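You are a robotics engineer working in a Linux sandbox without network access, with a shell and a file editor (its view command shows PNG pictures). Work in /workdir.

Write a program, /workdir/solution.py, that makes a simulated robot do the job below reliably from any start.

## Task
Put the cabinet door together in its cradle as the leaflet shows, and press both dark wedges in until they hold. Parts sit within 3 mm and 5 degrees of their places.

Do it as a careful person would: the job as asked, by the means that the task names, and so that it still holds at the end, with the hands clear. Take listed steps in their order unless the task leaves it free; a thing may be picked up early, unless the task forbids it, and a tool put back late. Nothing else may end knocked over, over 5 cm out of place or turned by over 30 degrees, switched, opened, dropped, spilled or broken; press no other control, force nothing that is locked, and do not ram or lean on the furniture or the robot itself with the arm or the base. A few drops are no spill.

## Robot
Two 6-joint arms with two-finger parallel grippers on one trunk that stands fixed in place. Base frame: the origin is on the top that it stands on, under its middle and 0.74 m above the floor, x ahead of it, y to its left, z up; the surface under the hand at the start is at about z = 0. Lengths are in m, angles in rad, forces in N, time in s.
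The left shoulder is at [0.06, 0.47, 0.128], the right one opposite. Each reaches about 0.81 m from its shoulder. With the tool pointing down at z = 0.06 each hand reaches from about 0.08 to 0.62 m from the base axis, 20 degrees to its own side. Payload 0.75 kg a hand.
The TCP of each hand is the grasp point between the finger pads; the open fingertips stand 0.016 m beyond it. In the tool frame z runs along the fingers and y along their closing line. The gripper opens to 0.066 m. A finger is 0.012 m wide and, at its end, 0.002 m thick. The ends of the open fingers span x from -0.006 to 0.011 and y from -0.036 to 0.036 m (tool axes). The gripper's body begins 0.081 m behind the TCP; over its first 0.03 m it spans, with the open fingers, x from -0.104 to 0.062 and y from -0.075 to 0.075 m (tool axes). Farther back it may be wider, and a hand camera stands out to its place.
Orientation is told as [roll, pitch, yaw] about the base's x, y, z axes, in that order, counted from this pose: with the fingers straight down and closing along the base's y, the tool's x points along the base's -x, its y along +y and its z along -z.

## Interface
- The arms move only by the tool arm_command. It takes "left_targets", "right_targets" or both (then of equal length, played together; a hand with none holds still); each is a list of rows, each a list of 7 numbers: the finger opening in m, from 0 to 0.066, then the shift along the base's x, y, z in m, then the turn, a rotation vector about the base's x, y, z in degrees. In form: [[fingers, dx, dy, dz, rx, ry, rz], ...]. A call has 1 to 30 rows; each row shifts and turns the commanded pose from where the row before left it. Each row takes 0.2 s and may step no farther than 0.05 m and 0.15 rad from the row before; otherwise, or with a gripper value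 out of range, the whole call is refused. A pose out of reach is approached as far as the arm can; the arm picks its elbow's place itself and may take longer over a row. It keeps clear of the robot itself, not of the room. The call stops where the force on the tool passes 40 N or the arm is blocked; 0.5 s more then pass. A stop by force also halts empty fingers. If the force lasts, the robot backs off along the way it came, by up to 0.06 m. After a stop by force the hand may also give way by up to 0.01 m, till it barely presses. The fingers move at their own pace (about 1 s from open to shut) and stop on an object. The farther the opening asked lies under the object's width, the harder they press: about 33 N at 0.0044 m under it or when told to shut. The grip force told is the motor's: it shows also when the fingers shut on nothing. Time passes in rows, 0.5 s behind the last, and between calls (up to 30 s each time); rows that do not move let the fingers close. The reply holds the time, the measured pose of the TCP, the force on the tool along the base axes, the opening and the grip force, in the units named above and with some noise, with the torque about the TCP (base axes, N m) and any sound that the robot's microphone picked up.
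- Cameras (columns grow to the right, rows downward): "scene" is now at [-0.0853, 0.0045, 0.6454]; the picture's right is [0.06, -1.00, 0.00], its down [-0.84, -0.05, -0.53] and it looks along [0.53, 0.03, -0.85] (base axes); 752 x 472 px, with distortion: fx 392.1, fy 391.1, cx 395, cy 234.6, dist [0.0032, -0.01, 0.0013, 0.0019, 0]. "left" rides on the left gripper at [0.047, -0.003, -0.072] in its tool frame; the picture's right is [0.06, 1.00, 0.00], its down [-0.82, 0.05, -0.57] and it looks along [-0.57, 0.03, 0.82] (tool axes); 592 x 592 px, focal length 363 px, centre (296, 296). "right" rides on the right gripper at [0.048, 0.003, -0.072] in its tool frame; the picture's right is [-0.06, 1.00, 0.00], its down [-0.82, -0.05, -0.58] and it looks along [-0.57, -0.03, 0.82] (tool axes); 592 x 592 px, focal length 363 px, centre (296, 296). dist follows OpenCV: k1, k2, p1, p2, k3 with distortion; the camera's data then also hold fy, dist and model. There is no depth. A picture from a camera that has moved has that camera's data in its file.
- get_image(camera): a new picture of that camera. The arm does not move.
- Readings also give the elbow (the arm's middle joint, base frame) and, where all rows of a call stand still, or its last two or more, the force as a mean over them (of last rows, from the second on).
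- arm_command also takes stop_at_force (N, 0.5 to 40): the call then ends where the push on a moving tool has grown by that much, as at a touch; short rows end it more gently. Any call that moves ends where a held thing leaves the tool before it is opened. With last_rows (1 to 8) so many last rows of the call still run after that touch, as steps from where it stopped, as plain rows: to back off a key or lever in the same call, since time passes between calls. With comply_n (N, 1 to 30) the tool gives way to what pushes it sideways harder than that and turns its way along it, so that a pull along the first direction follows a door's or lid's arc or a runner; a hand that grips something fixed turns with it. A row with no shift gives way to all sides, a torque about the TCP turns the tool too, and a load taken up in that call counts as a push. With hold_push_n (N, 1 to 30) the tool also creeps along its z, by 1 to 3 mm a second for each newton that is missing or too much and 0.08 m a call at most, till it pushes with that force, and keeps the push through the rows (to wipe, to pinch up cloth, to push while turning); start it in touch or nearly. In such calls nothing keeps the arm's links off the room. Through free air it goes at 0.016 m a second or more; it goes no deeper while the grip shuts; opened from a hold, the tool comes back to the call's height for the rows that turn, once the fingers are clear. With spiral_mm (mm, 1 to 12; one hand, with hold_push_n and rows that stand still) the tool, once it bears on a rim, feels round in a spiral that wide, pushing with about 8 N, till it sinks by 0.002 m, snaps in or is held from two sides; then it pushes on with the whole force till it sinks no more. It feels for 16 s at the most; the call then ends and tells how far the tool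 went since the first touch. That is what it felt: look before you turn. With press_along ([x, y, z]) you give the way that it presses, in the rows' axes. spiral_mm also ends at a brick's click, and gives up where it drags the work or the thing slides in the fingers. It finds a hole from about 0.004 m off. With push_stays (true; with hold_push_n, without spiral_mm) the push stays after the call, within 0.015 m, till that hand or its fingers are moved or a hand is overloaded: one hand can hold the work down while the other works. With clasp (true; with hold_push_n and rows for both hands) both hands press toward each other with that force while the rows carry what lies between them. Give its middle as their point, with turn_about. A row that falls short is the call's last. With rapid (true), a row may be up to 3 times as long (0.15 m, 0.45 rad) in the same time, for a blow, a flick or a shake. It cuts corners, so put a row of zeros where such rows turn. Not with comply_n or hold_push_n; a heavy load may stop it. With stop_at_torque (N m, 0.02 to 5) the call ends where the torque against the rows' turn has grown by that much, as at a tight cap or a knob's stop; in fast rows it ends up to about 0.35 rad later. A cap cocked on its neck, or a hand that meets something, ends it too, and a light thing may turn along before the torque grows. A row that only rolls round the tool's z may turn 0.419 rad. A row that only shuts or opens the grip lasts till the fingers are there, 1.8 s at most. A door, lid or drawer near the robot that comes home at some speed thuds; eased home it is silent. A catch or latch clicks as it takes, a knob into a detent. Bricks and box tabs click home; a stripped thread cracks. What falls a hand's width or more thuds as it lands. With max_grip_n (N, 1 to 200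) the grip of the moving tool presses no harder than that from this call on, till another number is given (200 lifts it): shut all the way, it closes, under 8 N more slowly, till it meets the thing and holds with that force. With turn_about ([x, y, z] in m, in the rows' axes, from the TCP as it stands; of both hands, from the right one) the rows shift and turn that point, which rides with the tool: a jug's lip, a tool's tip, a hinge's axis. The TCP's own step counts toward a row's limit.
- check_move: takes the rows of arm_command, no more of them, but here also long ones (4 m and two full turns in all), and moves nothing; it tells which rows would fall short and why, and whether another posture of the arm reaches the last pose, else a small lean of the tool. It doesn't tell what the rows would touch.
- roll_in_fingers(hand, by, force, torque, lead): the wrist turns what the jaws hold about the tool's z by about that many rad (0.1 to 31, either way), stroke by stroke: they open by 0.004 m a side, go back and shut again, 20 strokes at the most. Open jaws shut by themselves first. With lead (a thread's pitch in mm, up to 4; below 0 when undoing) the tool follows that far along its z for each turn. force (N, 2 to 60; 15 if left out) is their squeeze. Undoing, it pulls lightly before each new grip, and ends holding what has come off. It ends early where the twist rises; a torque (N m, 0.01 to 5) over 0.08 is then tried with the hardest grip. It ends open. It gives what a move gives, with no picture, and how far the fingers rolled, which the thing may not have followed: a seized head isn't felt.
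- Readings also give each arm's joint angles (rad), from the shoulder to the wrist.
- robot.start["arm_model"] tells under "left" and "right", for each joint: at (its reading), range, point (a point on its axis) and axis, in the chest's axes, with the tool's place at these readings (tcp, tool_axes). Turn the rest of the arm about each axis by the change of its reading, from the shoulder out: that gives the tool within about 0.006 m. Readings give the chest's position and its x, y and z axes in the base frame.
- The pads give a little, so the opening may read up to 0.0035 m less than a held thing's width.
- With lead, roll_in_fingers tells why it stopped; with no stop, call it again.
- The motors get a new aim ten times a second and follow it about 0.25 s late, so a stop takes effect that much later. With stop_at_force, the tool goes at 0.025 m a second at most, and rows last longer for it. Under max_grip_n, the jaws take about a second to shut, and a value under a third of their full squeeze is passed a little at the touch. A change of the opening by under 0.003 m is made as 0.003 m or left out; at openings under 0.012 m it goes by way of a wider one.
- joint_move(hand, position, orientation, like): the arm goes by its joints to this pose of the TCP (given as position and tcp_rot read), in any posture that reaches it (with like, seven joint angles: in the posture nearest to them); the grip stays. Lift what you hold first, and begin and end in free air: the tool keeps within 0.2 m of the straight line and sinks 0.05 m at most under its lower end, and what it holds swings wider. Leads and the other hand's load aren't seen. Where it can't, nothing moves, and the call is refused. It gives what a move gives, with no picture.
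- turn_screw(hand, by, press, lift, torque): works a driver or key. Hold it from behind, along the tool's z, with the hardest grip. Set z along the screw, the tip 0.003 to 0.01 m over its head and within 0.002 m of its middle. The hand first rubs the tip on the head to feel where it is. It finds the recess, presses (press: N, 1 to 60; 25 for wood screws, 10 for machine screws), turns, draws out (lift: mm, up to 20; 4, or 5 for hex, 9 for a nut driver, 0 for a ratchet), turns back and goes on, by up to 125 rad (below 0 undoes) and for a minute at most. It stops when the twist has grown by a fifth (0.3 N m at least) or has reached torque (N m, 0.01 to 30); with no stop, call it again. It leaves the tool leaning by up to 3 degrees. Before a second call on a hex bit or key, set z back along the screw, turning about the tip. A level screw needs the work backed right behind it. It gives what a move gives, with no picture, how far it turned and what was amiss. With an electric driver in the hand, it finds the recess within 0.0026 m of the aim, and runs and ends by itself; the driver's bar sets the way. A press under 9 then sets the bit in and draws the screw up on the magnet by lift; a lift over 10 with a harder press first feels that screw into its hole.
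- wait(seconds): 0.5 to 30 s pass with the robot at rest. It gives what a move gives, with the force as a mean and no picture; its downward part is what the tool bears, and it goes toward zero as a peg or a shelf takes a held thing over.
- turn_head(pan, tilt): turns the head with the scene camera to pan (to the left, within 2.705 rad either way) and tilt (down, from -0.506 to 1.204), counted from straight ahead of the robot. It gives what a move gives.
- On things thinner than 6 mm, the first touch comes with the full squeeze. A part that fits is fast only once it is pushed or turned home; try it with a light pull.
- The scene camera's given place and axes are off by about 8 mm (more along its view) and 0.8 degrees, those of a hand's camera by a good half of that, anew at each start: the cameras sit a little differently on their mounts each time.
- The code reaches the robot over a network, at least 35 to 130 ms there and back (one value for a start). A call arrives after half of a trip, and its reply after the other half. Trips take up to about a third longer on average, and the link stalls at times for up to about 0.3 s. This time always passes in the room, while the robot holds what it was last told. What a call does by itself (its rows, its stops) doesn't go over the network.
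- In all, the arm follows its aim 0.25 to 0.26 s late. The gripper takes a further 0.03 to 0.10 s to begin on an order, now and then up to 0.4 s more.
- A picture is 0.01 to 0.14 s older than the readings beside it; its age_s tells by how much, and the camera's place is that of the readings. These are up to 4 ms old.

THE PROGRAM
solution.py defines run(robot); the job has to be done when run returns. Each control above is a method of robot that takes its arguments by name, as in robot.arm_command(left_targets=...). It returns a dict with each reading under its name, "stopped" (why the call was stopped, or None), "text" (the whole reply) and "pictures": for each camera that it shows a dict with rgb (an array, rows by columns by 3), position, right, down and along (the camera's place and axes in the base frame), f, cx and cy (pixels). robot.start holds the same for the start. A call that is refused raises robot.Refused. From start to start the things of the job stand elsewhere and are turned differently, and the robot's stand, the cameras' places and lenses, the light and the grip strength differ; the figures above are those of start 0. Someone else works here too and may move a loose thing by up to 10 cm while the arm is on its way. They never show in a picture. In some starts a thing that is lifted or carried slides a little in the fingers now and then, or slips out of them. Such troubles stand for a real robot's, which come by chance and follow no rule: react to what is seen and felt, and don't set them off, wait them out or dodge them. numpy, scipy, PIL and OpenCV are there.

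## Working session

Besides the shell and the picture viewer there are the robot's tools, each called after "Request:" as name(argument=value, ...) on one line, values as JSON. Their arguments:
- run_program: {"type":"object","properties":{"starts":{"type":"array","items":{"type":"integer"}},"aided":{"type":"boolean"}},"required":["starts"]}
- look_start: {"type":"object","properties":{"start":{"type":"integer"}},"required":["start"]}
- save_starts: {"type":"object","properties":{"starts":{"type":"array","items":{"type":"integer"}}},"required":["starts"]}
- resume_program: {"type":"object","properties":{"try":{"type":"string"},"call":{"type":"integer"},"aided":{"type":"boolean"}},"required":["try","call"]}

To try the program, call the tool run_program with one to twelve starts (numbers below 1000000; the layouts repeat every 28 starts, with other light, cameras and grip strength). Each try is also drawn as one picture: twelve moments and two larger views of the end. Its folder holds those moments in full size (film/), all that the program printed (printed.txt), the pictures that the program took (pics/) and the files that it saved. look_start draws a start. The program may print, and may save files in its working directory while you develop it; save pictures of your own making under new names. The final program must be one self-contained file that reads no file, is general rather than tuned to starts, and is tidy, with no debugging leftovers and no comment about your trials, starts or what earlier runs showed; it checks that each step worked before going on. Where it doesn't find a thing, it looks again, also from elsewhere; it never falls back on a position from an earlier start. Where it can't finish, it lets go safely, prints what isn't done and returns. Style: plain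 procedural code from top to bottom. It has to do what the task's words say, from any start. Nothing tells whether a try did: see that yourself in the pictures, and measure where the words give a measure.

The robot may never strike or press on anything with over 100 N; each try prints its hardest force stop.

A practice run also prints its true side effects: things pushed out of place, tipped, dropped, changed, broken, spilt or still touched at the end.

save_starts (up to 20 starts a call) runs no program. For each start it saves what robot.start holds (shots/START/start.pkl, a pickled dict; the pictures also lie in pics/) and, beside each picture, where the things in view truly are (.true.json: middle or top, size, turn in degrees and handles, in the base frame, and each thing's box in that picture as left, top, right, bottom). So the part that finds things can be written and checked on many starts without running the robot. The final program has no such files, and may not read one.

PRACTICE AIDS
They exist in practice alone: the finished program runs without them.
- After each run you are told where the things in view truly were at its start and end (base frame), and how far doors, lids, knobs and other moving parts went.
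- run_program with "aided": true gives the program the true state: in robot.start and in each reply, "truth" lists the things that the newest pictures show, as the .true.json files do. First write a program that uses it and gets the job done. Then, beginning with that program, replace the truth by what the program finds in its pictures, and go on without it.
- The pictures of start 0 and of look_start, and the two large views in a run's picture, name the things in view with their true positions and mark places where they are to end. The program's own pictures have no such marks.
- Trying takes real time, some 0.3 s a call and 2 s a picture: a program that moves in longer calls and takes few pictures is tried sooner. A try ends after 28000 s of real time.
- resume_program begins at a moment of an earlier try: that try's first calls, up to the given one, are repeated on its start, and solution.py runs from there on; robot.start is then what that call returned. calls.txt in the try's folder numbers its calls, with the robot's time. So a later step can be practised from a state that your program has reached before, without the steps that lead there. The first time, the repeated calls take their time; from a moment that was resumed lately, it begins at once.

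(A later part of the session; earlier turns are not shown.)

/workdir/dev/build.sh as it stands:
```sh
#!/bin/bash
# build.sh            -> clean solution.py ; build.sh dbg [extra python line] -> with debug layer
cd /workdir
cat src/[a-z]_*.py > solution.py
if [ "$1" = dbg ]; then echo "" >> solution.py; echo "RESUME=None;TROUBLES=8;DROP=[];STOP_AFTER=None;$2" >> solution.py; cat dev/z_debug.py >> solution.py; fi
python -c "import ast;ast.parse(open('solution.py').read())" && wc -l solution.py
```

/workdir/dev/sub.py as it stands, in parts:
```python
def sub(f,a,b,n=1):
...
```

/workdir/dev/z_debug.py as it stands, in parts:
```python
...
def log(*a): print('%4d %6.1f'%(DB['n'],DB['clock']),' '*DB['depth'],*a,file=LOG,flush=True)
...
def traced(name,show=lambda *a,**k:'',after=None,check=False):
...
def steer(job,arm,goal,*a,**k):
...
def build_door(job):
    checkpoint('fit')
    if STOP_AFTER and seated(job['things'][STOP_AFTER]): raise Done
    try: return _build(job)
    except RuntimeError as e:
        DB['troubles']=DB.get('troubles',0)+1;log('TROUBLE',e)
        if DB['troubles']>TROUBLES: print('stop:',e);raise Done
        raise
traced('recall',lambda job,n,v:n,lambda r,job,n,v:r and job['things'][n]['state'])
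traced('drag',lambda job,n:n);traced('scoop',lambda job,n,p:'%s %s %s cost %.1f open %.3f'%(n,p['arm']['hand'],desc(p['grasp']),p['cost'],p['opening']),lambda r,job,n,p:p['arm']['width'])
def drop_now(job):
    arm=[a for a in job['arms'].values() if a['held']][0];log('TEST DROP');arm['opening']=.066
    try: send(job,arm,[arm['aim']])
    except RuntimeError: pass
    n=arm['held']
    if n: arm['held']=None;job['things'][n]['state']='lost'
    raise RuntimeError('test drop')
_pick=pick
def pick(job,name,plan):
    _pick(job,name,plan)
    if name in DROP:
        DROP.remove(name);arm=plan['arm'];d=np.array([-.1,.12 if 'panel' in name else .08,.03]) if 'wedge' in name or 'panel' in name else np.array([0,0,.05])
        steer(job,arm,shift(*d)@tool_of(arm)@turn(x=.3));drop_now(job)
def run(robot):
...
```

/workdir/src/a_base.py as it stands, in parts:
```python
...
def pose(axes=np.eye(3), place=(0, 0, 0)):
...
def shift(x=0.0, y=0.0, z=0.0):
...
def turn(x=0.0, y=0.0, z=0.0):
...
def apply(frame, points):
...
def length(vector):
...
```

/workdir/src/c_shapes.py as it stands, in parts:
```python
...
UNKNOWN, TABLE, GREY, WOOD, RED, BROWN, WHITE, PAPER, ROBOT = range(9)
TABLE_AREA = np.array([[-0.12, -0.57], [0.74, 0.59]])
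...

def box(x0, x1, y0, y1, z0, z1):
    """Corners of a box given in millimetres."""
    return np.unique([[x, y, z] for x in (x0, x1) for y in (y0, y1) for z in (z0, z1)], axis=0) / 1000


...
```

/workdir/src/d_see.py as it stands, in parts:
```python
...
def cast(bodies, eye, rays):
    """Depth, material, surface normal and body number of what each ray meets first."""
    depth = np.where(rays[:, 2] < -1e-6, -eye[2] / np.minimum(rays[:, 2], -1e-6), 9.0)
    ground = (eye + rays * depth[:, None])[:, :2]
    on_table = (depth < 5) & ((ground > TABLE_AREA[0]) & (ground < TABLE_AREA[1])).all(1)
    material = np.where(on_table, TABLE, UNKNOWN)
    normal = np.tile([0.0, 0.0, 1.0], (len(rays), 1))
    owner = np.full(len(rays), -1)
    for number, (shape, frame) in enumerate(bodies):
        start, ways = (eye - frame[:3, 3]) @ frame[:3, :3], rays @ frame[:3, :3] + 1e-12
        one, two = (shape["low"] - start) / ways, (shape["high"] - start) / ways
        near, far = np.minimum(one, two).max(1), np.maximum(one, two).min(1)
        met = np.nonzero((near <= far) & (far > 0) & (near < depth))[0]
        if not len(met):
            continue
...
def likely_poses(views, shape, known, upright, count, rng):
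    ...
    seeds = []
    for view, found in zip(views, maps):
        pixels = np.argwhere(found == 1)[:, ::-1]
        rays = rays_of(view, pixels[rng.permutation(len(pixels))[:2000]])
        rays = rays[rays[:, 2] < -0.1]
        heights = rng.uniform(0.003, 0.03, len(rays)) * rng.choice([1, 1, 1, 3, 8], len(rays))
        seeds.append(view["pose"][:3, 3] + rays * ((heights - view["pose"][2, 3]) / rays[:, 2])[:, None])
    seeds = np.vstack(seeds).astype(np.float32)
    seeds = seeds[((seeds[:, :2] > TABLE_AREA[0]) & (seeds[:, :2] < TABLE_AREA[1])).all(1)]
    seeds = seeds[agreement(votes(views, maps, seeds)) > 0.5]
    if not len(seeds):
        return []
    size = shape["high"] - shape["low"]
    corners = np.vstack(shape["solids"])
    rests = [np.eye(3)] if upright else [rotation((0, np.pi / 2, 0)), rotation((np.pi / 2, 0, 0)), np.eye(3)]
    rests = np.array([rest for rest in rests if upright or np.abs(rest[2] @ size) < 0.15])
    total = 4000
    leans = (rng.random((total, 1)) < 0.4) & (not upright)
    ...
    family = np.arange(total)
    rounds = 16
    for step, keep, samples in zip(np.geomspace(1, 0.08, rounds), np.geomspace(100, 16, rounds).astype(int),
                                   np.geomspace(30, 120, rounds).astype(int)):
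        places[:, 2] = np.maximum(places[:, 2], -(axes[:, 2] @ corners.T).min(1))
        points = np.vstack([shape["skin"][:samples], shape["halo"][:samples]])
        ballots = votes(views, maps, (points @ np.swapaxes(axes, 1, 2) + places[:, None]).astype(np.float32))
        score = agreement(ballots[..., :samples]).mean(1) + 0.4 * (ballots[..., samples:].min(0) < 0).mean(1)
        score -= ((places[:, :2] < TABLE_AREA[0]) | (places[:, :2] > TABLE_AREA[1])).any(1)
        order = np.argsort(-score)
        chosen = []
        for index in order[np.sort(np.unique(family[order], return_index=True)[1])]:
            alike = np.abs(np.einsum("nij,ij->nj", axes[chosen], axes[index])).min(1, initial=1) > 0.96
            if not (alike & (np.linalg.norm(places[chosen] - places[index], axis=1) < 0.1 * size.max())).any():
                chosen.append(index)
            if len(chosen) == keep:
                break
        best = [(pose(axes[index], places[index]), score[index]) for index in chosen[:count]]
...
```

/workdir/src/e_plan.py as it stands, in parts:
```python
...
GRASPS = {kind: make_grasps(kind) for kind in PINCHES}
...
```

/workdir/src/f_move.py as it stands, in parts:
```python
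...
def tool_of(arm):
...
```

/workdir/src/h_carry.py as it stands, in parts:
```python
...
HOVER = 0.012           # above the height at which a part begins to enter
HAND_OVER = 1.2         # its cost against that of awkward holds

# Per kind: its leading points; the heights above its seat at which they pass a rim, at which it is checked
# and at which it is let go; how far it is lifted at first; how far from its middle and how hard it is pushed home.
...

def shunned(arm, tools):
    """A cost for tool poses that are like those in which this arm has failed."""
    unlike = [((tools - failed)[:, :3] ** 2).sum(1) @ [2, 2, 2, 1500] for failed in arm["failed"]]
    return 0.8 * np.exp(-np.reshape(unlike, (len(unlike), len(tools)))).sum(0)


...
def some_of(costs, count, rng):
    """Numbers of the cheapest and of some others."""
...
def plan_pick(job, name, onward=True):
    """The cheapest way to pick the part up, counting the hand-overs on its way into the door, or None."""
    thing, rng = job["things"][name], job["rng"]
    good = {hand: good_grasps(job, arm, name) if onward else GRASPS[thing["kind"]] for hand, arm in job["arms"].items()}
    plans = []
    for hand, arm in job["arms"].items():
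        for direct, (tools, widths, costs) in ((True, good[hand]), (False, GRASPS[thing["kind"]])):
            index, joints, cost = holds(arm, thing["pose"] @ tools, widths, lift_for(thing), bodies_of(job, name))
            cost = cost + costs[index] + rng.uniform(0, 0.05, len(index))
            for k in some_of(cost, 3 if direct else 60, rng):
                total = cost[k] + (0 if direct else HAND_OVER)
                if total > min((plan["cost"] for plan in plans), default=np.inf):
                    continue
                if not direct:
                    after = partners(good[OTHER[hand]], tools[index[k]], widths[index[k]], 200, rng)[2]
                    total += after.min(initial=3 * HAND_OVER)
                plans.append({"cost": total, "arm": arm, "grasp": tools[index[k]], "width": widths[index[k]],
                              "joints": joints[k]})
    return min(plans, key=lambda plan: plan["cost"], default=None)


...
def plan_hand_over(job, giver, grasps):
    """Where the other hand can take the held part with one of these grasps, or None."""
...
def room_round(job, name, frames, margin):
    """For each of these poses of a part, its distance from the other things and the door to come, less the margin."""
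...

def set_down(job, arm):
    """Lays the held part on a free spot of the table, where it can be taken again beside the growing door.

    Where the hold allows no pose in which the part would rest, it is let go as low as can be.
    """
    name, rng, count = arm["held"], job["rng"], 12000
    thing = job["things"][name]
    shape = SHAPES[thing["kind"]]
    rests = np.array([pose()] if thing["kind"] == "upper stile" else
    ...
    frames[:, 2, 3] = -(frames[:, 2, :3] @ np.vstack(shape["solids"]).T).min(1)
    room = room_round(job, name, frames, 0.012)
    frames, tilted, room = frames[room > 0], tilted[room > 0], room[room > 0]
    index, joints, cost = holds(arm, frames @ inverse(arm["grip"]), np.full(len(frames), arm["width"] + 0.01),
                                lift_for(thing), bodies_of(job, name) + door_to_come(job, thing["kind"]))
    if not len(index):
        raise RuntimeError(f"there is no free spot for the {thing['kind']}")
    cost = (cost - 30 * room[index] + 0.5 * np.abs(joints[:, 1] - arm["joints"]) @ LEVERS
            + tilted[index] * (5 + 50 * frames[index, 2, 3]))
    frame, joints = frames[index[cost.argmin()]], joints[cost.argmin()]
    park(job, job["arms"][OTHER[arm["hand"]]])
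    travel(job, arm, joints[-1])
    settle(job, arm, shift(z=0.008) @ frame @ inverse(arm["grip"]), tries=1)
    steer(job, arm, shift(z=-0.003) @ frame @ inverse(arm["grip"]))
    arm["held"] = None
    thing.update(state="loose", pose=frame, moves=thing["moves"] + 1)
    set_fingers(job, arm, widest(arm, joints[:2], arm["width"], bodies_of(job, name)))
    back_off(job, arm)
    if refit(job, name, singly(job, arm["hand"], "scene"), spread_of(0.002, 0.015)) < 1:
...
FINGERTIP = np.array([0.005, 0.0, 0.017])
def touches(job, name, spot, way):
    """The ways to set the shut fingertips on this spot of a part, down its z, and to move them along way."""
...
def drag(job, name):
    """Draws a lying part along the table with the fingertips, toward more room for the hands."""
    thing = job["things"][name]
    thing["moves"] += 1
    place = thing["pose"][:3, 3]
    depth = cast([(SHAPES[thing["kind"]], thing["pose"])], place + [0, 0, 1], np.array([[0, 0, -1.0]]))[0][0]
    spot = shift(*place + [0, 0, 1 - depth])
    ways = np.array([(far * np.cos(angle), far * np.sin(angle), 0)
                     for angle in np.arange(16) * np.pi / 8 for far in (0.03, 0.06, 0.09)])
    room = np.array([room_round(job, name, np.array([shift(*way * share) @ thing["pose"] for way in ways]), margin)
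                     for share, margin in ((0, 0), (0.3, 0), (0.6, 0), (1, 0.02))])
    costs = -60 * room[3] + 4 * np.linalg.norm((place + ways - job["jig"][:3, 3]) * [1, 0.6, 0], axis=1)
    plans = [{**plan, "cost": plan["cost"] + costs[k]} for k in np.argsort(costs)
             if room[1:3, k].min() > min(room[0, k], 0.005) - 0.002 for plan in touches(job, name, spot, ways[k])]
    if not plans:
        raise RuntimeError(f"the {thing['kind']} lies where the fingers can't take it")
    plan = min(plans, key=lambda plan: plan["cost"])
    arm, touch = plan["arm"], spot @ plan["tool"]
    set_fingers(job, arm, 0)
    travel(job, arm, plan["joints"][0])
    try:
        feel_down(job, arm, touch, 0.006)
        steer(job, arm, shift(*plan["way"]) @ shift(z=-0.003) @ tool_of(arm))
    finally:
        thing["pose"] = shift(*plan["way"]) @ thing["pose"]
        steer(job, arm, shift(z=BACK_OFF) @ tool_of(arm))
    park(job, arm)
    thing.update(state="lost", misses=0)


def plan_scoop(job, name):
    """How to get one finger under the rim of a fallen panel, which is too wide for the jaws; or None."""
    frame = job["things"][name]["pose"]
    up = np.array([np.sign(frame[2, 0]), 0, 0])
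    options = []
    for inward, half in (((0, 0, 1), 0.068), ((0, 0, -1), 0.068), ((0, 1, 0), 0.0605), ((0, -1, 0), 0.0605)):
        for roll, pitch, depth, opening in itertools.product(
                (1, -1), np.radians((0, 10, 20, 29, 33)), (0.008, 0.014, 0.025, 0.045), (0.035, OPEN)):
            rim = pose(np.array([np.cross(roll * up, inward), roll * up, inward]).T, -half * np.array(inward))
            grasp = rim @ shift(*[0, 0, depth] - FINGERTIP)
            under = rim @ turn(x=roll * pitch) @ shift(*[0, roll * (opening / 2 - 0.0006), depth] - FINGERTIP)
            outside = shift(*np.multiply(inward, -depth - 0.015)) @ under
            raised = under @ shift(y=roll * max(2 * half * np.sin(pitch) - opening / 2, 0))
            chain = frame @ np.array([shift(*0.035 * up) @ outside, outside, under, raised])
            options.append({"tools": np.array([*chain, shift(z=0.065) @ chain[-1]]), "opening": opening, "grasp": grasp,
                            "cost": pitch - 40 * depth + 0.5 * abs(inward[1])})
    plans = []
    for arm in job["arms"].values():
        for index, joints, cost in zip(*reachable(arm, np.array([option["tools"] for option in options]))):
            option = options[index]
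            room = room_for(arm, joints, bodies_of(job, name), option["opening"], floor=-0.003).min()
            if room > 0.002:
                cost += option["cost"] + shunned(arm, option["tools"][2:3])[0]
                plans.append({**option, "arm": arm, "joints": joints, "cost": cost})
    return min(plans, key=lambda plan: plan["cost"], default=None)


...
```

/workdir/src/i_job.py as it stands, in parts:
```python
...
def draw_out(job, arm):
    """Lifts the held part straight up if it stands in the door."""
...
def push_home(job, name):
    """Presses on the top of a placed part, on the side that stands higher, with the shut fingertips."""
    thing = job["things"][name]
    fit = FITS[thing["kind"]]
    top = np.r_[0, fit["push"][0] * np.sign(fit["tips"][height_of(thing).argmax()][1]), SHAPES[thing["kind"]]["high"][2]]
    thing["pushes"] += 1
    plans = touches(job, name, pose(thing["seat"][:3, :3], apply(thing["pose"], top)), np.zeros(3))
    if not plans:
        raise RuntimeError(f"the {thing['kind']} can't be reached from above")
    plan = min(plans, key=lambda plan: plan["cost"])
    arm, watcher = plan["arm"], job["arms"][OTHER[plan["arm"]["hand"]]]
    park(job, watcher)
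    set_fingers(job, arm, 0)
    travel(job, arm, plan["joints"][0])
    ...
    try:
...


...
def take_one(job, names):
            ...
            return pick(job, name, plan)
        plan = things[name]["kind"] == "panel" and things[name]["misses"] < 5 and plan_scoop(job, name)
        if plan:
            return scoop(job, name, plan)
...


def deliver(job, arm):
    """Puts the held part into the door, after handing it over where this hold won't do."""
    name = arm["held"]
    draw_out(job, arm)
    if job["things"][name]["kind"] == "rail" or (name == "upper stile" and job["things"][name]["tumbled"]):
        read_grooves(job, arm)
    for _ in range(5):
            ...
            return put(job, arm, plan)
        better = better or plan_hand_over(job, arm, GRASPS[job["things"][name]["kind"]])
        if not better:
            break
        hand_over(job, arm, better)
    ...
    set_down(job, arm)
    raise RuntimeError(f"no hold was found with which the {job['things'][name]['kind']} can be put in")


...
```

```bash
cd /workdir; cat dev/fdrop.py; cat dev/fake.py; cat dev/lg.sh; cat dev/ov.py; cat dev/sub.py; ls runs/015_start27 | tr '\n' ' '
```

```text
# offline: dropped part recovery. python dev/fdrop.py kind n seed
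import sys;KIND,N,SEED=sys.argv[1],int(sys.argv[2]),int(sys.argv[3])
exec(open('/workdir/dev/fake.py').read().split("if __name__")[0])
_sc=scoop
def scoop(job,n,p): job['robot'].next_width=.0062;OUT.append('S%s%.1f(%s)'%(p['arm']['hand'][0],p['cost'],np.round(apply(p['grasp'],PINCH)*1000).astype(int)));_sc(job,n,p)
rng=np.random.default_rng(SEED)
for it in range(N):
    st=int(rng.choice([1,1,6,14,7,20,22]));OUT=[];t0=time.time()
    R=Fake(st);job=begin(R);job['jig'],job['things']=layout(st);job['scene']=(view_of(R.start['pictures']['scene'])['pose'],None);th=job['things']
    for t in th.values(): t.update(misses=0,moves=0,pushes=0,puts=0,fast=False,tumbled=False)
    for a in job['arms'].values(): R.q[a['hand']]=PARKED.copy();read_arm(a,R.reply());a['aim']=PARKED.copy()
    job['floor']=0
    name={'wedge':'wedge 2','panel':'panel 2','stile':'upper stile'}[KIND]
    for names in STEPS:
        for n in names:
            if n==name: break
            if n not in th: th[n]=dict(th['rail 1'])
            ss=seats_for(job,th[n]['kind']);s=ss[0];th[n].update(pose=s,seat=s,state='placed',fast=True)
        else: continue
        break
    t=th[name];shape=SHAPES[t['kind']];home=t['pose'][:3,3].copy()
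    while True:
        rest=[turn(y=np.pi/2),turn(y=-np.pi/2),turn(x=np.pi/2+.0624),turn(x=-np.pi/2-.0624)][rng.integers(4 if KIND=='wedge' else 2)]
        T=turn(z=rng.uniform(-np.pi,np.pi))@rest if KIND!='stile' else turn(z=rng.normal()*.2)@t['pose']@rest
        T[:3,3]=home+rng.normal(size=3)*(.1 if KIND=='panel' else .06 if KIND=='wedge' else .03);T[2,3]=-(T[2,:3]@np.vstack(shape['solids']).T).min()
        P=apply(T,shape['points'])
        if gaps_to(bodies_of(job,name)+POLE+[base_of(a) for a in job['arms'].values()],P[None],np.zeros(len(P)))[0]>.002 and P[:,1].min()>-.57: break
    t.update(pose=T,tumbled=True)
    def step(job):
        return t['state']=='placed' or build_door(job)
    ok=persist(job,step,8)
    print(st,(T[:3,3]).round(3),' '.join(OUT),'' if ok else 'FAIL','| cpu %.0f'%(time.time()-t0),flush=True)
# offline kinematic test: python dev/fake.py 0 1 2 ...
exec(open('/workdir/dev/lib.py').read())
import types,traceback
def all_truth(st):
    out={}
    for s in (st,st+28):
        for f in glob.glob(f'/workdir/shots/{s}/pics/*.true.json'):
            for t in json.load(open(f))['things']: out[t['name'],tuple(np.round(t['centre'],2))]=t
    o=[]
    for t in out.values():
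        if not any(u['name']==t['name'] and length(np.subtract(u['centre'],t['centre']))<.01 for u in o): o.append(t)
    return o
def layout(st):
    tr=all_truth(st);C=cradle_of(tr);th=jig_things(C);n=0;rails=[]
    for t in tr:
        yaw=rotation([0,0,np.radians(t['yaw']+90)]);c=list(t['centre'])
        if t['name']=='door leaflet': c[2]=0;th['leaflet']=dict(kind='leaflet',pose=pose(yaw,c),state='loose')
        if t['name']=='upper stile': th['upper stile']=dict(kind='upper stile',pose=pose(yaw,c),state='loose')
        if 'rail' in t['name']: rails.append(t)
    for t in sorted(rails,key=lambda t:t['centre'][2]):
        n+=1;yaw=rotation([0,0,np.radians(t['yaw']+90)]);c=t['centre'];tl=np.radians(t['tilt'])
        if abs(c[2]-.0225)<.002 and t['tilt']>87: cands=[pose(rotation([0,0,np.radians(t['yaw']+a)])@rotation([np.pi/2,0,0]),c) for a in (0,)]
        else: cands=[pose(yaw@rotation([0,s*tl,0]),c) for s in (1,-1)]
        B=[(SHAPES[x['kind']],x['pose']) for x in th.values()]
        def pen(T):
            P=apply(T,SHAPES['rail']['points']);g=gaps_to(B,P[:,None],np.zeros(1));return np.minimum(g,0).sum()+np.minimum(P[:,2],0).sum()
        T=max(cands,key=pen);th[f'rail {n}']=dict(kind='rail',pose=T,state='loose',true=t['name'],pen=pen(T))
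    return C,th
class Fake:
    class Refused(Exception): pass
    def __init__(s,st):
        s.start=pickle.load(open(f'/workdir/shots/{st}/start.pkl','rb'));s.n=0;s.t=0;s.next_width=0
        s.q={h:np.delete(s.start[h+'_joint angles'],2) for h in HANDS};s.w={h:.066 for h in HANDS}
    def reply(s):
        s.n+=1;r={'stopped':None}
        for h in HANDS: r.update({h+'_joint angles':np.insert(s.q[h],2,0),h+'_position':tool_pose(h,s.q[h],NO_ERRORS)[:3,3],h+'_width':s.w[h],h+'_contact_force':[0,0,0]})
        return r
    def wait(s,seconds): s.t+=seconds;return s.reply()
    def joint_move(s,hand,position,orientation,like): s.q[hand]=np.delete(like,2);s.t+=2;return s.reply()
    def arm_command(s,**k):
        (h,rows),=k.items();h=h.split('_')[0];T=tool_pose(h,s.q[h],NO_ERRORS);s.t+=.5+.2*len(rows)
        for r in rows:
            T=nudged(T,np.r_[r[1:4],np.radians(r[4:])]);s.w[h]=r[0] if r[0]>0 else s.next_width
        q=postures(h,T[None],NO_ERRORS)[int(s.q[h][4]<0),0]
        if np.isfinite(q).all(): s.q[h]=q
        else: print('  fake: unreachable row')
        return s.reply()
FRICTION=FRICTION*0+1e-9
def sag(arm,j): return np.zeros(6)
NP=[0]
def snap(job,camera):
    NP[0]+=1
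    return {**job['scene lens'],'pose':job['scene'][0] if camera=='scene' else camera_model(job['arms'][camera],job['arms'][camera]['joints'])[0],'robot':[]}
def refit(job,name,views,doubt):
    t=job['things'][name]
    if t['state']=='placed': t['pose']=t['seat']@shift(z=.001)
    return 1
def check_loose(job):
    for t in job['things'].values():
        if t['state']=='lost': t['state']='loose'
    for a in job['arms'].values(): park(job,a)
def groove_contrast(job,name,view,pts):
  side=np.sign(pts.mean((0,1)).sum())
  if name=='upper stile': return .5*(side<0)
  return .5 if job['things'][name]['true']=='middle rail' or side==job['things'][name].setdefault('side',job['rng'].choice([1,-1])) else 0
def press(job,arm,p,f): job['snaps']+=1
_drag=drag
def drag(job,n):
    job['robot'].next_width=0;b=job['things'][n]['pose'][:3,3];_drag(job,n);OUT.append('{drag %s}'%(job['things'][n]['pose'][:3,3]-b).round(2))
def desc(g): return 'cl%s ap%s pin%s'%('xyz'[np.abs(g[:3,1]).argmax()],np.round(g[:3,2],1),np.round(apply(g,PINCH)*1000).astype(int))
_close=close_on
def close_on(job,name,plan):
    job['robot'].next_width=plan['width']-.0005
    OUT.append('%s%s'%(plan['arm']['hand'][0].upper(),'(%.1f)'%plan['cost'] if 'cost' in plan else '>'))
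    if VERB: print('   grasp',name,plan['arm']['hand'],desc(plan['grasp']),'toolz',(job['things'][name]['pose']@plan['grasp'])[:3,2].round(2),'open %.3f'%plan['arm']['opening'])
    _close(job,name,plan)
_put=put
def put(job,arm,plan):
    OUT.append('[%s %.2f %.1f]'%(job['things'][arm['held']]['kind'][:3],(inverse(job['jig'])@plan['seat'])[1,3],plan['cost']))
    if VERB: print('   put toolz',tool_pose(arm['hand'],plan['joints'][1],NO_ERRORS)[:3,2].round(2),plan['joints'][1].round(2))
    _put(job,arm,plan)
_ho=hand_over
def hand_over(job,g,p):
    OUT.append('<%.0f'%(1000*hands_apart(p['grasp'][None],p['width'],inverse(g['grip']),g['width'])[0]));_ho(job,g,p)
_lf=lowest_free
def lowest_free(job,a,n):
    r=_lf(job,a,n)
    if r>0: OUT.append('v%.0f'%(r*1000))
    return r
_sd=set_down
def set_down(job,arm):
    n=arm['held'];_sd(job,arm);OUT.append('{down %s %s}'%(n,job['things'][n]['pose'][:3,3].round(2)))
_watch=watch
def watch(job,arm,name,frame,points,keep):
    v=_watch(job,arm,name,frame,points,keep);points=apply(frame,points)
    if not v: OUT.append('NOVIEW')
    elif VERB: print('   watch from',(v[0]['pose'][:3,3]-points.mean(0)).round(2))
    return v
_push=push_home
def push_home(job,name):
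    job['robot'].next_width=0;job['things'][name]['pushed']=1;_push(job,name)
VERB='-v' in sys.argv;TROUBLES=1
_travel=travel
def travel(job,arm,goal):
    try: _travel(job,arm,goal)
    except RuntimeError:
        B=obstacles_for(job,arm);N=[k for k,t in job['things'].items() if k!=arm['held']]+['o']*6
        for q in (arm['joints'],goal):
            g=[room_for(arm,q,[b],arm['width'],load_of(job,arm))[0] for b in B];print('   route',q.round(2),'%.1f'%(min(g)*1000),N[np.argmin(g)],'self %.1f'%(1000*room_for(arm,q,[],arm['width'],load_of(job,arm))[0]),[f.name for f in traceback.extract_stack()][-4:-1])
        raise
if __name__=='__main__':
  for st in [int(a) for a in sys.argv[1:] if a[0]!='-']:
    OUT=[];t0=time.time();NP[0]=0
    R=Fake(st);job=begin(R);job['jig'],job['things']=layout(st);job['scene']=(view_of(R.start['pictures']['scene'])['pose'],None)
    try:
        for a in job['arms'].values():
            swing(job,a,a['joints']-[0,.3,0,0,0,0])
        for a in job['arms'].values(): park(job,a)
        job['floor']=0
        LOOSE={k:0 for k in job['things'] if k[:4] in('leaf','uppe') or k in('rail 1','rail 2','rail 3')}
        for t in job['things'].values(): t.update(misses=0,moves=0,pushes=0,puts=0,fast=False,tumbled=False)
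        ALL=globals().setdefault('ALL',STEPS);STEPS=[[n for n in s if n in job['things']] for s in ALL]
        if not persist(job,build_door,26): OUT.append('FAIL')
    except RuntimeError as e: OUT.append('FAIL %s'%e)
    print(st,job['jig'][:2,3],len(job['things']),'pen%.2f'%min(t.get('pen',0) for t in job['things'].values()),' '.join(OUT),'| cpu %.0f calls %d pics %d t %.0f'%(time.time()-t0,R.n,NP[0],R.t),flush=True)
#!/bin/bash
# lg.sh RUN from to [all]
f=/workdir/runs/$1/log.txt
if [ -n "$4" ]; then awk -v a=$2 -v b=$3 '$1>=a && $1<=b' $f | cut -c1-210; else awk -v a=${2:-0} -v b=${3:-99999} '$1>=a && $1<=b' $f | grep -vE "^ *[0-9]+ +[0-9.]+ +(steer|snap|edge|settle|groove_c|close_on|deliver|check_placed|lower|REFUSED|-> [0-9.]+$)" | sed -E 's/^ *([0-9]+) +[0-9.]+ +/\1 /' | cut -c1-200; fi
# overlay: python dev/ov.py RUN thing n1 n2 ... [-z scale] : crops round the thing with edge samples
exec(open('/workdir/dev/lib.py').read())
from PIL import Image
def load_view(run,n,L=None):
    L=L or pickle.load(open(f'/workdir/runs/{run}/log.pkl','rb'))
    v=dict([v for v in L['views'] if v['n']==n][0])
    fs=sorted(glob.glob(f'/workdir/runs/{run}/pics/[0-9]*_*.png'),key=lambda f:int(os.path.basename(f).split('_')[0]))
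    fs=[f for f in fs if not os.path.basename(f).startswith('000')]
    f=fs[[u['n'] for u in L['views']].index(n)+len(fs)-len(L['views'])]
    j=json.load(open(f[:-4]+'.json'));j['rgb']=np.array(Image.open(f).convert('RGB'))
    v['image']=view_of(j)['image'];v['robot']=[(SHAPES[k],T) for k,T in v['robot']];return v
if __name__=='__main__':
    run,name=sys.argv[1:3];ims=[];L=pickle.load(open(f'/workdir/runs/{run}/log.pkl','rb'))
    for n in [int(a) for a in sys.argv[3:] if a[0]!='-']:
        v=load_view(run,n,L);job={'things':v['things']}
        if name=='all': im=dots(v,bodies_of(job),range(len(bodies_of(job))));ims.append(im);continue
        t=v['things'][name];B=[(SHAPES[t['kind']],t['pose'])]+bodies_of(job,name)
        px,d=project(v,apply(t['pose'],B[0][0]['points']));px=np.clip(px[d>.02],0,v['size']-1)
        c=(px.min(0)+px.max(0))/2;r=max(np.ptp(px,axis=0).max()/2+15,40);s=240/r
        S=max(1,int(np.ceil(s)));im=dots(v,B,[0],S) if '-raw' not in sys.argv else cv2.resize(np.clip(v['image'],0,255).astype(np.uint8),None,fx=S,fy=S,interpolation=cv2.INTER_CUBIC)
        im=cv2.warpAffine(im,np.array([[s/S,0,240-s*c[0]],[0,s/S,240-s*c[1]]]),(480,480));ims.append(im)
    grid(ims,min(len(ims),3))
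def sub(f,a,b,n=1):
    f=f if f.startswith('/') else '/workdir/'+f
    s=open(f).read(); assert a in s,(f,a); open(f,'w').write(s.replace(a,b) if n==0 else s.replace(a,b,n))
calls.txt ck_0059.pkl ck_0081.pkl ck_0126.pkl ck_0156.pkl ck_0218.pkl ck_0245.pkl ck_0315.pkl ck_0345.pkl ck_0397.pkl ck_0425.pkl ck_0510.pkl ck_0537.pkl ck_0577.pkl ck_0604.pkl ck_0642.pkl ck_0665.pkl ck_0700.pkl ck_0733.pkl ck_0760.pkl ck_0796.pkl ck_0823.pkl ck_0830.pkl film film.png log.pkl log.txt pics printed.txt solution.py 
```

```bash
cd /workdir; cat > /tmp/e1.py <<'EOF'
exec(open('/workdir/dev/sub.py').read())
H='src/h_carry.py'
sub(H,'''def set_down(job, arm):''','''def prospect(job, name, frame):
    """What it would cost to take the part on to the door from this pose."""
    moved = {**job, "things": {**job["things"], name: {**job["things"][name], "pose": frame}}}
    plan = plan_pick(moved, name) or plan_scoop(moved, name)
    return min(plan["cost"], HOPELESS) if plan else HOPELESS


def set_down(job, arm):''')
sub(H,'''HAND_OVER = 1.2         # its cost against that of awkward holds
''','''HAND_OVER = 1.2         # its cost against that of awkward holds
HOPELESS = 6.0          # the cost of a hold that is hardly worth trying
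''')
sub(H,'''            + tilted[index] * (5 + 50 * frames[index, 2, 3]))
    frame, joints = frames[index[cost.argmin()]], joints[cost.argmin()]
''','''            + tilted[index] * (8 + 50 * frames[index, 2, 3]))
    best = min(some_of(cost, 12 if thing["kind"] == "wedge" else 6, rng),
               key=lambda k: 0.5 * cost[k] + prospect(job, name, frames[index[k]]))
    frame, joints = frames[index[best]], joints[best]
''')
sub(H,'''    ways = np.array([(far * np.cos(angle), far * np.sin(angle), 0)
                     for angle in np.arange(16) * np.pi / 8 for far in (0.03, 0.06, 0.09)])
    room = np.array([room_round(job, name, np.array([shift(*way * share) @ thing["pose"] for way in ways]), margin)
                     for share, margin in ((0, 0), (0.3, 0), (0.6, 0), (1, 0.02))])
    costs = -60 * room[3] + 4 * np.linalg.norm((place + ways - job["jig"][:3, 3]) * [1, 0.6, 0], axis=1)
    plans = [{**plan, "cost": plan["cost"] + costs[k]} for k in np.argsort(costs)
             if room[1:3, k].min() > min(room[0, k], 0.005) - 0.002 for plan in touches(job, name, spot, ways[k])]
    if not plans:
''','''    ways = np.array([(far * np.cos(angle), far * np.sin(angle), 0)
                     for angle in np.arange(16) * np.pi / 8 for far in (0.04, 0.09, 0.15)])
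    room = np.array([room_round(job, name, np.array([shift(*way * share) @ thing["pose"] for way in ways]),
                                0.02 * (share == 1)) for share in np.linspace(0, 1, 7)])
    costs = (-60 * room[-1] + 4 * np.linalg.norm((place + ways - job["jig"][:3, 3]) * [1, 0.6, 0], axis=1)
             + job["rng"].uniform(0, 0.3 * thing["moves"], len(ways)))
    free = (room[1:-1].min(0) > np.minimum(room[0], 0.005) - 0.002) & (room[-1] > -0.02) & on_table(place + ways, 0.08)
    plans = []
    for k in np.argsort(costs):
        plan = free[k] and len(plans) < 14 and cheapest(touches(job, name, spot, ways[k]))
        if plan:
            cost = plan["cost"] + 0.5 * costs[k] + prospect(job, name, shift(*ways[k]) @ thing["pose"])
            plans.append({**plan, "cost": cost})
    if not plans:
''')
sub(H,'''    plan = min(plans, key=lambda plan: plan["cost"])
    arm, touch''','''    plan = cheapest(plans)
    arm, touch''')
s=open('/workdir/'+H).read()
s=s.replace('min(plans, key=lambda plan: plan["cost"], default=None)','cheapest(plans)')
open('/workdir/'+H,'w').write(s)
sub(H,'''def shunned(arm, tools):''','''def cheapest(plans):
    return min(plans, key=lambda plan: plan["cost"], default=None)


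def shunned(arm, tools):''')
sub(H,'''    frame = job["things"][name]["pose"]
    up = np.array([np.sign(frame[2, 0]), 0, 0])
''','''    if job["things"][name]["kind"] != "panel":
        return None
    frame = job["things"][name]["pose"]
    up = np.array([np.copysign(1, frame[2, 0]), 0, 0])
''')
J='src/i_job.py'
sub(J,'''    plans = touches(job, name, pose(thing["seat"][:3, :3], apply(thing["pose"], top)), np.zeros(3))
    if not plans:
        raise RuntimeError(f"the {thing['kind']} can't be reached from above")
    plan = min(plans, key=lambda plan: plan["cost"])
''','''    plan = cheapest(touches(job, name, pose(thing["seat"][:3, :3], apply(thing["pose"], top)), np.zeros(3)))
    if not plan:
        raise RuntimeError(f"the {thing['kind']} can't be reached from above")
''')
sub(J,'''        plan = things[name]["kind"] == "panel" and things[name]["misses"] < 5 and plan_scoop(job, name)
''','''        plan = things[name]["misses"] < 5 and plan_scoop(job, name)
''')
sub('src/d_see.py','''    ground = (eye + rays * depth[:, None])[:, :2]
    on_table = (depth < 5) & ((ground > TABLE_AREA[0]) & (ground < TABLE_AREA[1])).all(1)
    material = np.where(on_table, TABLE, UNKNOWN)
''','''    material = np.where((depth < 5) & on_table(eye + rays * depth[:, None]), TABLE, UNKNOWN)
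''')
sub('src/d_see.py','''    seeds = seeds[((seeds[:, :2] > TABLE_AREA[0]) & (seeds[:, :2] < TABLE_AREA[1])).all(1)]
''','''    seeds = seeds[on_table(seeds)]
''')
sub('src/d_see.py','''        score -= ((places[:, :2] < TABLE_AREA[0]) | (places[:, :2] > TABLE_AREA[1])).any(1)
''','''        score -= ~on_table(places)
''')
sub('src/c_shapes.py','''def box(x0, x1''','''def on_table(points, margin=0.0):
    return ((points[:, :2] > TABLE_AREA[0] + margin) & (points[:, :2] < TABLE_AREA[1] - margin)).all(1)


def box(x0, x1''')
EOF
python /tmp/e1.py; cat dev/lib.py | head -20; cat dev/fk.sh; export OMP_NUM_THREADS=1 OPENBLAS_NUM_THREADS=1; (timeout 560 python dev/fdrop.py wedge 10 1 > /tmp/w.txt 2>&1 &) ; timeout 560 python dev/fdrop.py panel 8 1 > /tmp/p.txt 2>&1; sleep 5; cat /tmp/w.txt /tmp/p.txt | cut -c1-260
```

```text
import sys,pickle,glob,json,time,os
SRC=sorted(glob.glob('/workdir/src/[a-z]_*.py'))
for f in SRC: exec(compile(open(f).read(),f,'exec'),globals())
np.set_printoptions(precision=3,suppress=True,linewidth=200)
def grid(ims,cols,path='/workdir/v/a.png',scale=1):
    h=max(i.shape[0] for i in ims);w=max(i.shape[1] for i in ims);rows=(len(ims)+cols-1)//cols
    o=np.zeros((rows*h,cols*w,3),np.uint8)
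    for k,i in enumerate(ims): o[k//cols*h:k//cols*h+i.shape[0],k%cols*w:k%cols*w+i.shape[1]]=i
    cv2.imwrite(path,cv2.resize(o,None,fx=scale,fy=scale,interpolation=cv2.INTER_AREA)[...,::-1])
def truth_of(st): return json.load(open(f'/workdir/shots/{st}/pics/000_scene.true.json'))['things']
def cradle_of(truth):
    low=[t for t in truth if t['name']=='lower stile']
    c=low[0]['centre'] if low else np.round(np.mean([t['centre'] for t in truth if 'panel' in t['name']],0)-[.051,-.33,0],3)
    return shift(c[0],c[1])
def true_bodies(truth):
    C=cradle_of(truth);b={k:(SHAPES[k],C@shift(*v)) for k,v in JIG.items()}
    for i,t in enumerate(truth):
        k={'upper stile':'upper stile','end rail':'rail','middle rail':'rail','raised panel':'panel','dark wedge':'wedge','door leaflet':'leaflet'}.get(t['name'])
        R=rotation([0,0,np.radians(t['yaw']+90)])@rotation([0,np.radians(t['tilt'] if t['tilt']>5 else 0),0]);c=list(t['centre'])
        if k=='leaflet': c[2]=0
#!/bin/bash
# fk.sh "a b c" "d e f"
cd /workdir; export OMP_NUM_THREADS=1 OPENBLAS_NUM_THREADS=1
(timeout 570 python dev/fake.py $1 > v/f1.txt 2>&1 &  timeout 570 python dev/fake.py $2 > v/f2.txt 2>&1; wait); cat v/f1.txt v/f2.txt | sed -E 's/\| cpu ([0-9]+).*/|\1/; s/ 14 pen-?0.00//; s/ -?0\.[0-9][0-9] ([0-9.]+)\]/ \1]/g' | cut -c1-330 | tail -n 45
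14 [ 0.27  -0.48   0.007] R(2.0) [wed -0.17 0.2] v6  | cpu 4
22 [ 0.285 -0.381  0.004] {drag [ 0.   -0.09  0.  ]} R(2.1) [wed -0.17 0.0] v4  | cpu 15
22 [ 0.206 -0.413  0.007] R(1.5) [wed -0.17 0.0] v4  | cpu 5
1 [ 0.232 -0.349  0.004] R(3.6) <7 L> [wed -0.17 0.0] v4  | cpu 4
1 [ 0.183 -0.325  0.007] R(1.3) [wed -0.17 0.1] v4  | cpu 3
20 [ 0.169 -0.401  0.007] R(3.0) <13 L> [wed -0.17 0.0] v4  | cpu 6
14 [ 0.627 -0.477  0.008] Sr0.5([  0 -56  -2]) <32 L> <13 R> [pan -0.08 0.0] v4  | cpu 3
   route [-0.03  0.37  1.75 -0.05  2.08 -1.62] 17.9 cradle self 17.9 ['deliver', 'hand_over', 'hand_over']
   route [ 0.52  0.44  1.69  2.06  1.67 -1.07] 32.0 cradle self 32.0 ['deliver', 'hand_over', 'hand_over']
Trouble: no free way for the right arm.
   route [-0.03  0.37  1.75 -0.05  2.08 -1.62] 17.9 cradle self 17.9 ['deliver', 'hand_over', 'hand_over']
   route [ 0.77 -0.34  1.48  0.85  1.54 -1.31] 32.0 cradle self 32.0 ['deliver', 'hand_over', 'hand_over']
Trouble: no free way for the right arm.
   route [-0.03  0.37  1.75 -0.05  2.08 -1.62] 17.9 cradle self 17.9 ['deliver', 'hand_over', 'hand_over']
   route [ 0.86  0.08  1.17  1.06  1.5  -1.21] 32.0 cradle self 32.0 ['deliver', 'hand_over', 'hand_over']
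Trouble: no free way for the right arm.
7 [ 0.267 -0.491  0.008] Sr0.4([  0   2 -63]) <32 <32 <32 <32 L> <13 R> [pan -0.07 0.1] v4  | cpu 26
6 [ 0.53  -0.339  0.008] Sr0.5([ 0 56 -2]) <32 L> <13 R> [pan -0.07 0.0] v4  | cpu 3
6 [ 0.491 -0.432  0.008] Sr0.0([  0   2 -63]) <32 L> <13 R> [pan -0.07 0.0] v4  | cpu 4
22 [ 0.167 -0.199  0.008] Sr0.9([  0  -2 -63]) <24 L> <12 R> [pan -0.07 0.0] v4  | cpu 4
   route [ 0.  -0.6  1.6  0.   1.9  0. ] 32.0 cradle self 32.0 ['deliver', 'hand_over', 'hand_over']
   route [ 0.9   0.31  1.65 -0.65 -0.74  0.79] 8.3 panel 2 self 32.0 ['deliver', 'hand_over', 'hand_over']
Trouble: no free way for the left arm.
1 [ 0.457 -0.474  0.008] Sr0.5([  0 -56   2]) <32 <32 L> <14 R> [pan -0.07 0.1] v14  | cpu 10
   route [ 0.  -0.6  1.6  0.   1.9  0. ] 32.0 cradle self 32.0 ['deliver', 'hand_over', 'hand_over']
   route [ 0.93  0.3   1.68 -0.57 -1.14 -2.21] 8.3 panel 2 self 32.0 ['deliver', 'hand_over', 'hand_over']
Trouble: no free way for the left arm.
22 [ 0.518 -0.369  0.008] Sr0.5([ 0 56 -2]) <32 <32 L> <16 R> [pan -0.07 0.0] v4  | cpu 10
14 [ 0.493 -0.455  0.008] Sr-0.0([ 0  2 63]) <32 L> <13 R> [pan -0.08 0.0] v4  | cpu 5
```

```bash
cd /workdir; sleep 20; cat /tmp/w.txt | cut -c1-260; ps aux | grep fdrop | head -3; export OMP_NUM_THREADS=1 OPENBLAS_NUM_THREADS=1;  timeout 400 python dev/fdrop.py stile 8 1 2>&1 | cut -c1-260
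```

```text
14 [ 0.27  -0.48   0.007] R(2.0) [wed -0.17 0.2] v6  | cpu 4
22 [ 0.285 -0.381  0.004] {drag [ 0.   -0.09  0.  ]} R(2.1) [wed -0.17 0.0] v4  | cpu 15
22 [ 0.206 -0.413  0.007] R(1.5) [wed -0.17 0.0] v4  | cpu 5
1 [ 0.232 -0.349  0.004] R(3.6) <7 L> [wed -0.17 0.0] v4  | cpu 4
1 [ 0.183 -0.325  0.007] R(1.3) [wed -0.17 0.1] v4  | cpu 3
20 [ 0.169 -0.401  0.007] R(3.0) <13 L> [wed -0.17 0.0] v4  | cpu 6
agent     4976  0.0  0.0   7696  3256 ?        S    16:06   0:00 timeout 560 python dev/fdrop.py wedge 10 1
agent     5004  0.0  0.0   4320  2612 ?        S    16:08   0:00 grep fdrop
14 [ 0.224 -0.099  0.01 ] R(2.3) <15 L> [upp 0.00 0.0]  | cpu 4
6 [ 0.142 -0.021  0.01 ] R(2.4) <12 L> [upp 0.00 0.0]  | cpu 6
20 [0.183 0.007 0.01 ] {drag [-0.04  0.02  0.  ]} L(2.4) <12 R> [upp 0.00 0.0]  | cpu 25
14 [ 0.202 -0.123  0.01 ] R(2.3) <15 L> [upp 0.00 0.0]  | cpu 3
6 [ 0.167 -0.053  0.01 ] R(2.4) <12 L> [upp 0.00 0.0]  | cpu 4
20 [0.155 0.021 0.01 ] L(2.4) <12 R> [upp 0.00 0.0]  | cpu 4
22 [ 0.441 -0.102  0.01 ] R(2.3) <15 L> [upp 0.00 0.0]  | cpu 3
7 [ 0.094 -0.04   0.01 ] R(2.4) <12 L> [upp 0.00 0.0]  | cpu 3
```

```bash
cd /workdir; sleep 100; cat /tmp/w.txt | tail -n +7 | cut -c1-400; ps aux | grep fdrop | head -3; which py-spy
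```

```text
Trouble: no hold was found with which the wedge can be put in.
14 [ 0.209 -0.406  0.007] R(6.3) <14 L> <13 R> <13 L> <15 R> <14 L> {down wedge 2 [0.07 0.23 0.02]} R(0.3) [wed -0.17 0.0] v4  | cpu 73
7 [ 0.101 -0.308  0.004] R(1.7) [wed -0.17 0.0] v6  | cpu 4
7 [ 0.122 -0.338  0.004] {drag [-0.06  0.06  0.  ]} R(1.7) [wed -0.17 0.0] v6  | cpu 52
20 [ 0.128 -0.249  0.007] R(1.3) [wed -0.17 0.1] v4  | cpu 5
agent     5030  0.0  0.0   3748  2364 ?        R    16:11   0:00 grep fdropwhich: no py-spy in (/usr/local/sbin:/usr/local/bin:/usr/sbin:/usr/bin:/sbin:/bin)
```

```bash
cd /workdir; cat > /tmp/e1.py <<'EOF'
exec(open('/workdir/dev/sub.py').read())
J='src/i_job.py'
sub(J,'''        better = better or plan_hand_over(job, arm, GRASPS[job["things"][name]["kind"]])
        if not better:
''','''        if not better and thing["kind"] != "wedge":
            better = plan_hand_over(job, arm, GRASPS[thing["kind"]])
        if not better:
''')
sub(J,'''    name = arm["held"]
    draw_out(job, arm)
    if job["things"][name]["kind"] == "rail" or (name == "upper stile" and job["things"][name]["tumbled"]):
''','''    name, thing = arm["held"], job["things"][arm["held"]]
    draw_out(job, arm)
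    if thing["kind"] == "rail" or (thing["kind"] == "upper stile" and thing["tumbled"]):
''')
sub(J,'''{job['things'][name]['kind']} can be put in''','''{thing['kind']} can be put in''')
D='dev/z_debug.py'
sub(D,'''job['things'][n]['state']='lost'
''','''job['things'][n].update(state='lost',tumbled=True)
''')
sub(D,'''    if STOP_AFTER and seated''','''    if DB.get('truth') and AIDED_LOG: log('truth',[(t['name'],np.round(t['centre'],3).tolist(),t['tilt']) for t in DB['truth'] if AIDED_LOG in t['name']])
    if STOP_AFTER and seated''')
sub('dev/build.sh','RESUME=None;','RESUME=None;AIDED_LOG=None;')
EOF
python /tmp/e1.py; for s in 27 34 20; do echo == $s; grep -E " (take_one|pick|put|hand_over|push_home|TROUBLE)" runs/015_start$s/log.txt | sed -E 's/^ *([0-9]+) +[0-9.]+ +/\1 /' | cut -c1-100 | tail -n 22; done; ls runs/015_start34/ck* runs/015_start20/ck* | sed 's/.*ck_//' | tr '\n' ' '
```

```text
== 27
254 hand_over to right cly ap[-0.5  0.   0.9] pin[0 0 0]
281 put rail 1 right seat [ 303.81 -110.82  117.  ] cost 0.0
324 take_one ['panel 1', 'panel 2']
324 pick panel 1 right clx ap[ 0.   0.5 -0.9] pin[ 0 10 28] cost 0.6
345 put panel 1 right seat [304.17 -35.82 116.  ] cost 0.1
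405 take_one ['panel 2']
405 pick panel 2 right clx ap[ 0. -0. -1.] pin[0 0 0] cost 1.7
425 hand_over to left clx ap[0.  0.3 1. ] pin[  0  10 -28]
460 put panel 2 left seat [304.88 114.18 116.  ] cost 0.0
519 take_one ['upper stile']
519 pick upper stile left clx ap[ 0.  -0.3 -1. ] pin[0 0 8] cost 0.0
537 put upper stile left seat [304.52  39.18 199.5 ] cost 0.0
584 take_one ['wedge 1', 'wedge 2']
584 pick wedge 1 right clx ap[ 0.  -0.1 -1. ] pin[ 0  0 14] cost 0.3
604 put wedge 1 right seat [ 303.72 -129.32  215.5 ] cost 0.0
644 pick wedge 1 left clx ap[ 0.   0.8 -0.6] pin[ 0  0 19] cost 0.7
665 put wedge 1 left seat [305.33 207.68 215.5 ] cost 0.0
700 push_home wedge 1
740 take_one ['wedge 2']
740 pick wedge 2 right clx ap[ 0.   0.1 -1. ] pin[ 0  0 14] cost 0.3
760 put wedge 2 right seat [ 303.72 -129.32  215.5 ] cost 0.0
796 push_home wedge 2
== 34
200 take_one ['rail 1']
200 pick rail 1 left cly ap[ 0.9  0.  -0.5] pin[-4  0 16] cost 1.8
228 hand_over to right clx ap[-0.   0.5  0.9] pin[0 0 0]
260 put rail 1 right seat [ 267.43 -167.32  117.  ] cost 0.0
308 take_one ['panel 1', 'panel 2']
308 pick panel 1 right clx ap[ 0.   0.3 -1. ] pin[ 0  0 14] cost 0.3
328 put panel 1 right seat [267.04 -92.32 116.  ] cost 0.0
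389 take_one ['panel 2']
389 pick panel 2 right clx ap[ 0.  -0.3 -1. ] pin[0 0 0] cost 1.7
409 hand_over to left clx ap[0.  0.3 1. ] pin[  0  10 -28]
443 put panel 2 left seat [266.26  57.68 116.  ] cost 0.0
508 take_one ['upper stile']
508 pick upper stile right clx ap[ 0.   0.3 -1. ] pin[0 0 0] cost 0.0
530 put upper stile right seat [266.65 -17.32 199.5 ] cost 0.0
576 take_one ['wedge 1', 'wedge 2']
576 pick wedge 1 right clx ap[ 0.  -0.1 -1. ] pin[ 0  0 14] cost 0.3
597 put wedge 1 right seat [ 267.53 -185.81  215.5 ] cost 0.0
682 push_home wedge 1
722 take_one ['wedge 2']
722 pick wedge 2 right clx ap[-0.  -0.8 -0.6] pin[ 0  0 17] cost 0.7
745 put wedge 2 right seat [265.77 151.18 215.5 ] cost 0.0
782 push_home wedge 2
== 20
274 pick rail 2 left cly ap[0.9 0.  0.5] pin[-4  0  0] cost 0.6
300 put rail 2 left seat [264.41  41.22 117.  ] cost 0.1
342 take_one ['panel 1', 'panel 2']
342 pick panel 1 right clx ap[ 0.   0.3 -1. ] pin[ 0  0 14] cost 0.3
363 put panel 1 right seat [265.61 -33.77 116.  ] cost 0.0
417 take_one ['panel 2']
417 pick panel 2 right clx ap[ 0.  -0.5 -0.9] pin[ 0  0 14] cost 1.7
435 hand_over to left clx ap[0.  0.3 1. ] pin[  0   0 -14]
468 put panel 2 left seat [263.21 116.21 116.  ] cost 0.0
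536 take_one ['upper stile']
536 pick upper stile left clx ap[ 0.  -0.3 -1. ] pin[0 0 8] cost 0.0
553 put upper stile left seat [264.41  41.22 199.5 ] cost 0.0
598 take_one ['wedge 1', 'wedge 2']
598 pick wedge 1 right clx ap[ 0.  0. -1.] pin[ 0  0 14] cost 0.3
619 put wedge 1 right seat [ 267.11 -127.26  215.5 ] cost 0.0
658 pick wedge 1 left clx ap[ 0.   0.8 -0.6] pin[ 0  0 19] cost 0.7
678 put wedge 1 left seat [261.71 209.7  215.5 ] cost 0.0
714 push_home wedge 1
751 take_one ['wedge 2']
751 pick wedge 2 right clx ap[ 0.  -0.4 -0.9] pin[ 0  0 14] cost 0.3
772 put wedge 2 right seat [ 267.11 -127.26  215.5 ] cost 0.0
834 push_home wedge 2
0060.pkl 0083.pkl 0094.pkl 0119.pkl 0190.pkl 0217.pkl 0264.pkl 0292.pkl 0334.pkl 0363.pkl 0409.pkl 0435.pkl 0528.pkl 0553.pkl 0592.pkl 0619.pkl 0656.pkl 0678.pkl 0714.pkl 0745.pkl 0772.pkl 0834.pkl 0866.pkl 0872.pkl 0056.pkl 0076.pkl 0114.pkl 0142.pkl 0191.pkl 0219.pkl 0299.pkl 0328.pkl 0380.pkl 0409.pkl 0500.pkl 0530.pkl 0569.pkl 0597.pkl 0682.pkl 0715.pkl 0745.pkl 0782.pkl 0811.pkl 0817.pkl 
```

```bash
cd /workdir; cat > /tmp/e1.py <<'EOF'
exec(open('/workdir/dev/sub.py').read())
D='dev/z_debug.py'
sub(D,'''        DROP.remove(name);arm=plan['arm'];d=np.array([-.1,.12 if 'panel' in name else .08,.03]) if 'wedge' in name or 'panel' in name else np.array([0,0,.05])
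        steer(job,arm,shift(*d)@tool_of(arm)@turn(x=.3));drop_now(job)''','''        d=DROP.pop(name);arm=plan['arm']
        steer(job,arm,shift(z=d[2])@tool_of(arm));steer(job,arm,shift(*d[:2])@tool_of(arm)@turn(x=d[3]));drop_now(job)''')
sub(D,'''    if DB.get('truth') and AIDED_LOG: log('truth',[(t['name'],np.round(t['centre'],3).tolist(),t['tilt']) for t in DB['truth'] if AIDED_LOG in t['name']])
''','')
sub(D,'''traced('recall',''','''def truth_near(T):
    t=min(DB['truth'] or [],key=lambda t:length(t['centre']-T[:3,3]),default=None)
    return t and 'truth %s %s tilt %.0f yaw %.0f'%(t['name'],np.round((t['centre']-T[:3,3])*1000,1),t['tilt'],t['yaw'])
traced('find',lambda *a:'',lambda r,*a:r and truth_near(r['pose']))
traced('feel_down',after=lambda r,job,arm,*a:apply(tool_of(arm),FINGERTIP)*1000)
traced('recall',''')
sub('dev/build.sh','AIDED_LOG=None;','')
sub('dev/build.sh','DROP=[]','DROP={}')
EOF
python /tmp/e1.py; dev/build.sh dbg "TROUBLES=7;STOP_AFTER='panel 1';DROP={'panel 1':(.13,.1,.05,.3)};RESUME='/workdir/runs/015_start34/ck_0299.pkl'"
```

```text
2417 solution.py
```

Request:
resume_program(try="015_start34", call=299, aided=true)

```text
start 34: the program ran to its end; ended at 642 s after 234 calls; force stops 0; side effects: none; picture: runs/016_start34/film.png
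truly, at the start (base frame, m): upper stile middle [0.164, -0.016, 0.023], turned -86.0 degrees; end rail middle [0.446, 0.212, 0.01], turned 148.0 degrees; middle rail middle [0.279, 0.386, 0.01], turned 71.0 degrees; end rail middle [0.419, 0.056, 0.01], turned -50.0 degrees; raised panel middle [0.284, -0.35, 0.074], turned -90.0 degrees; raised panel middle [0.348, -0.35, 0.074], turned -90.0 degrees; dark wedge middle [0.2, -0.308, 0.028], turned -90.0 degrees; dark wedge middle [0.2, -0.352, 0.028], turned -90.0 degrees; lower stile middle [0.265, -0.02, 0.035], turned -90.0 degrees; door leaflet middle [0.645, -0.035, 0.133], turned -90.0 degrees
truly, at the end (base frame, m): upper stile middle [0.164, -0.016, 0.023], turned -86.0 degrees; end rail middle [0.265, -0.17, 0.117], turned 90.0 degrees; middle rail middle [0.265, -0.021, 0.117], turned 90.0 degrees; end rail middle [0.265, 0.13, 0.117], turned -90.0 degrees; raised panel middle [0.265, 0.053, 0.116], turned -90.0 degrees; raised panel middle [0.265, -0.096, 0.116], turned 90.0 degrees; dark wedge middle [0.2, -0.308, 0.028], turned -90.0 degrees; dark wedge middle [0.2, -0.352, 0.028], turned -90.0 degrees; lower stile middle [0.265, -0.02, 0.035], turned -90.0 degrees; door leaflet middle [0.645, -0.035, 0.133], turned -90.0 degrees
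Trouble: test drop.
calls 533 clock 641 real 756 cpu 30
```

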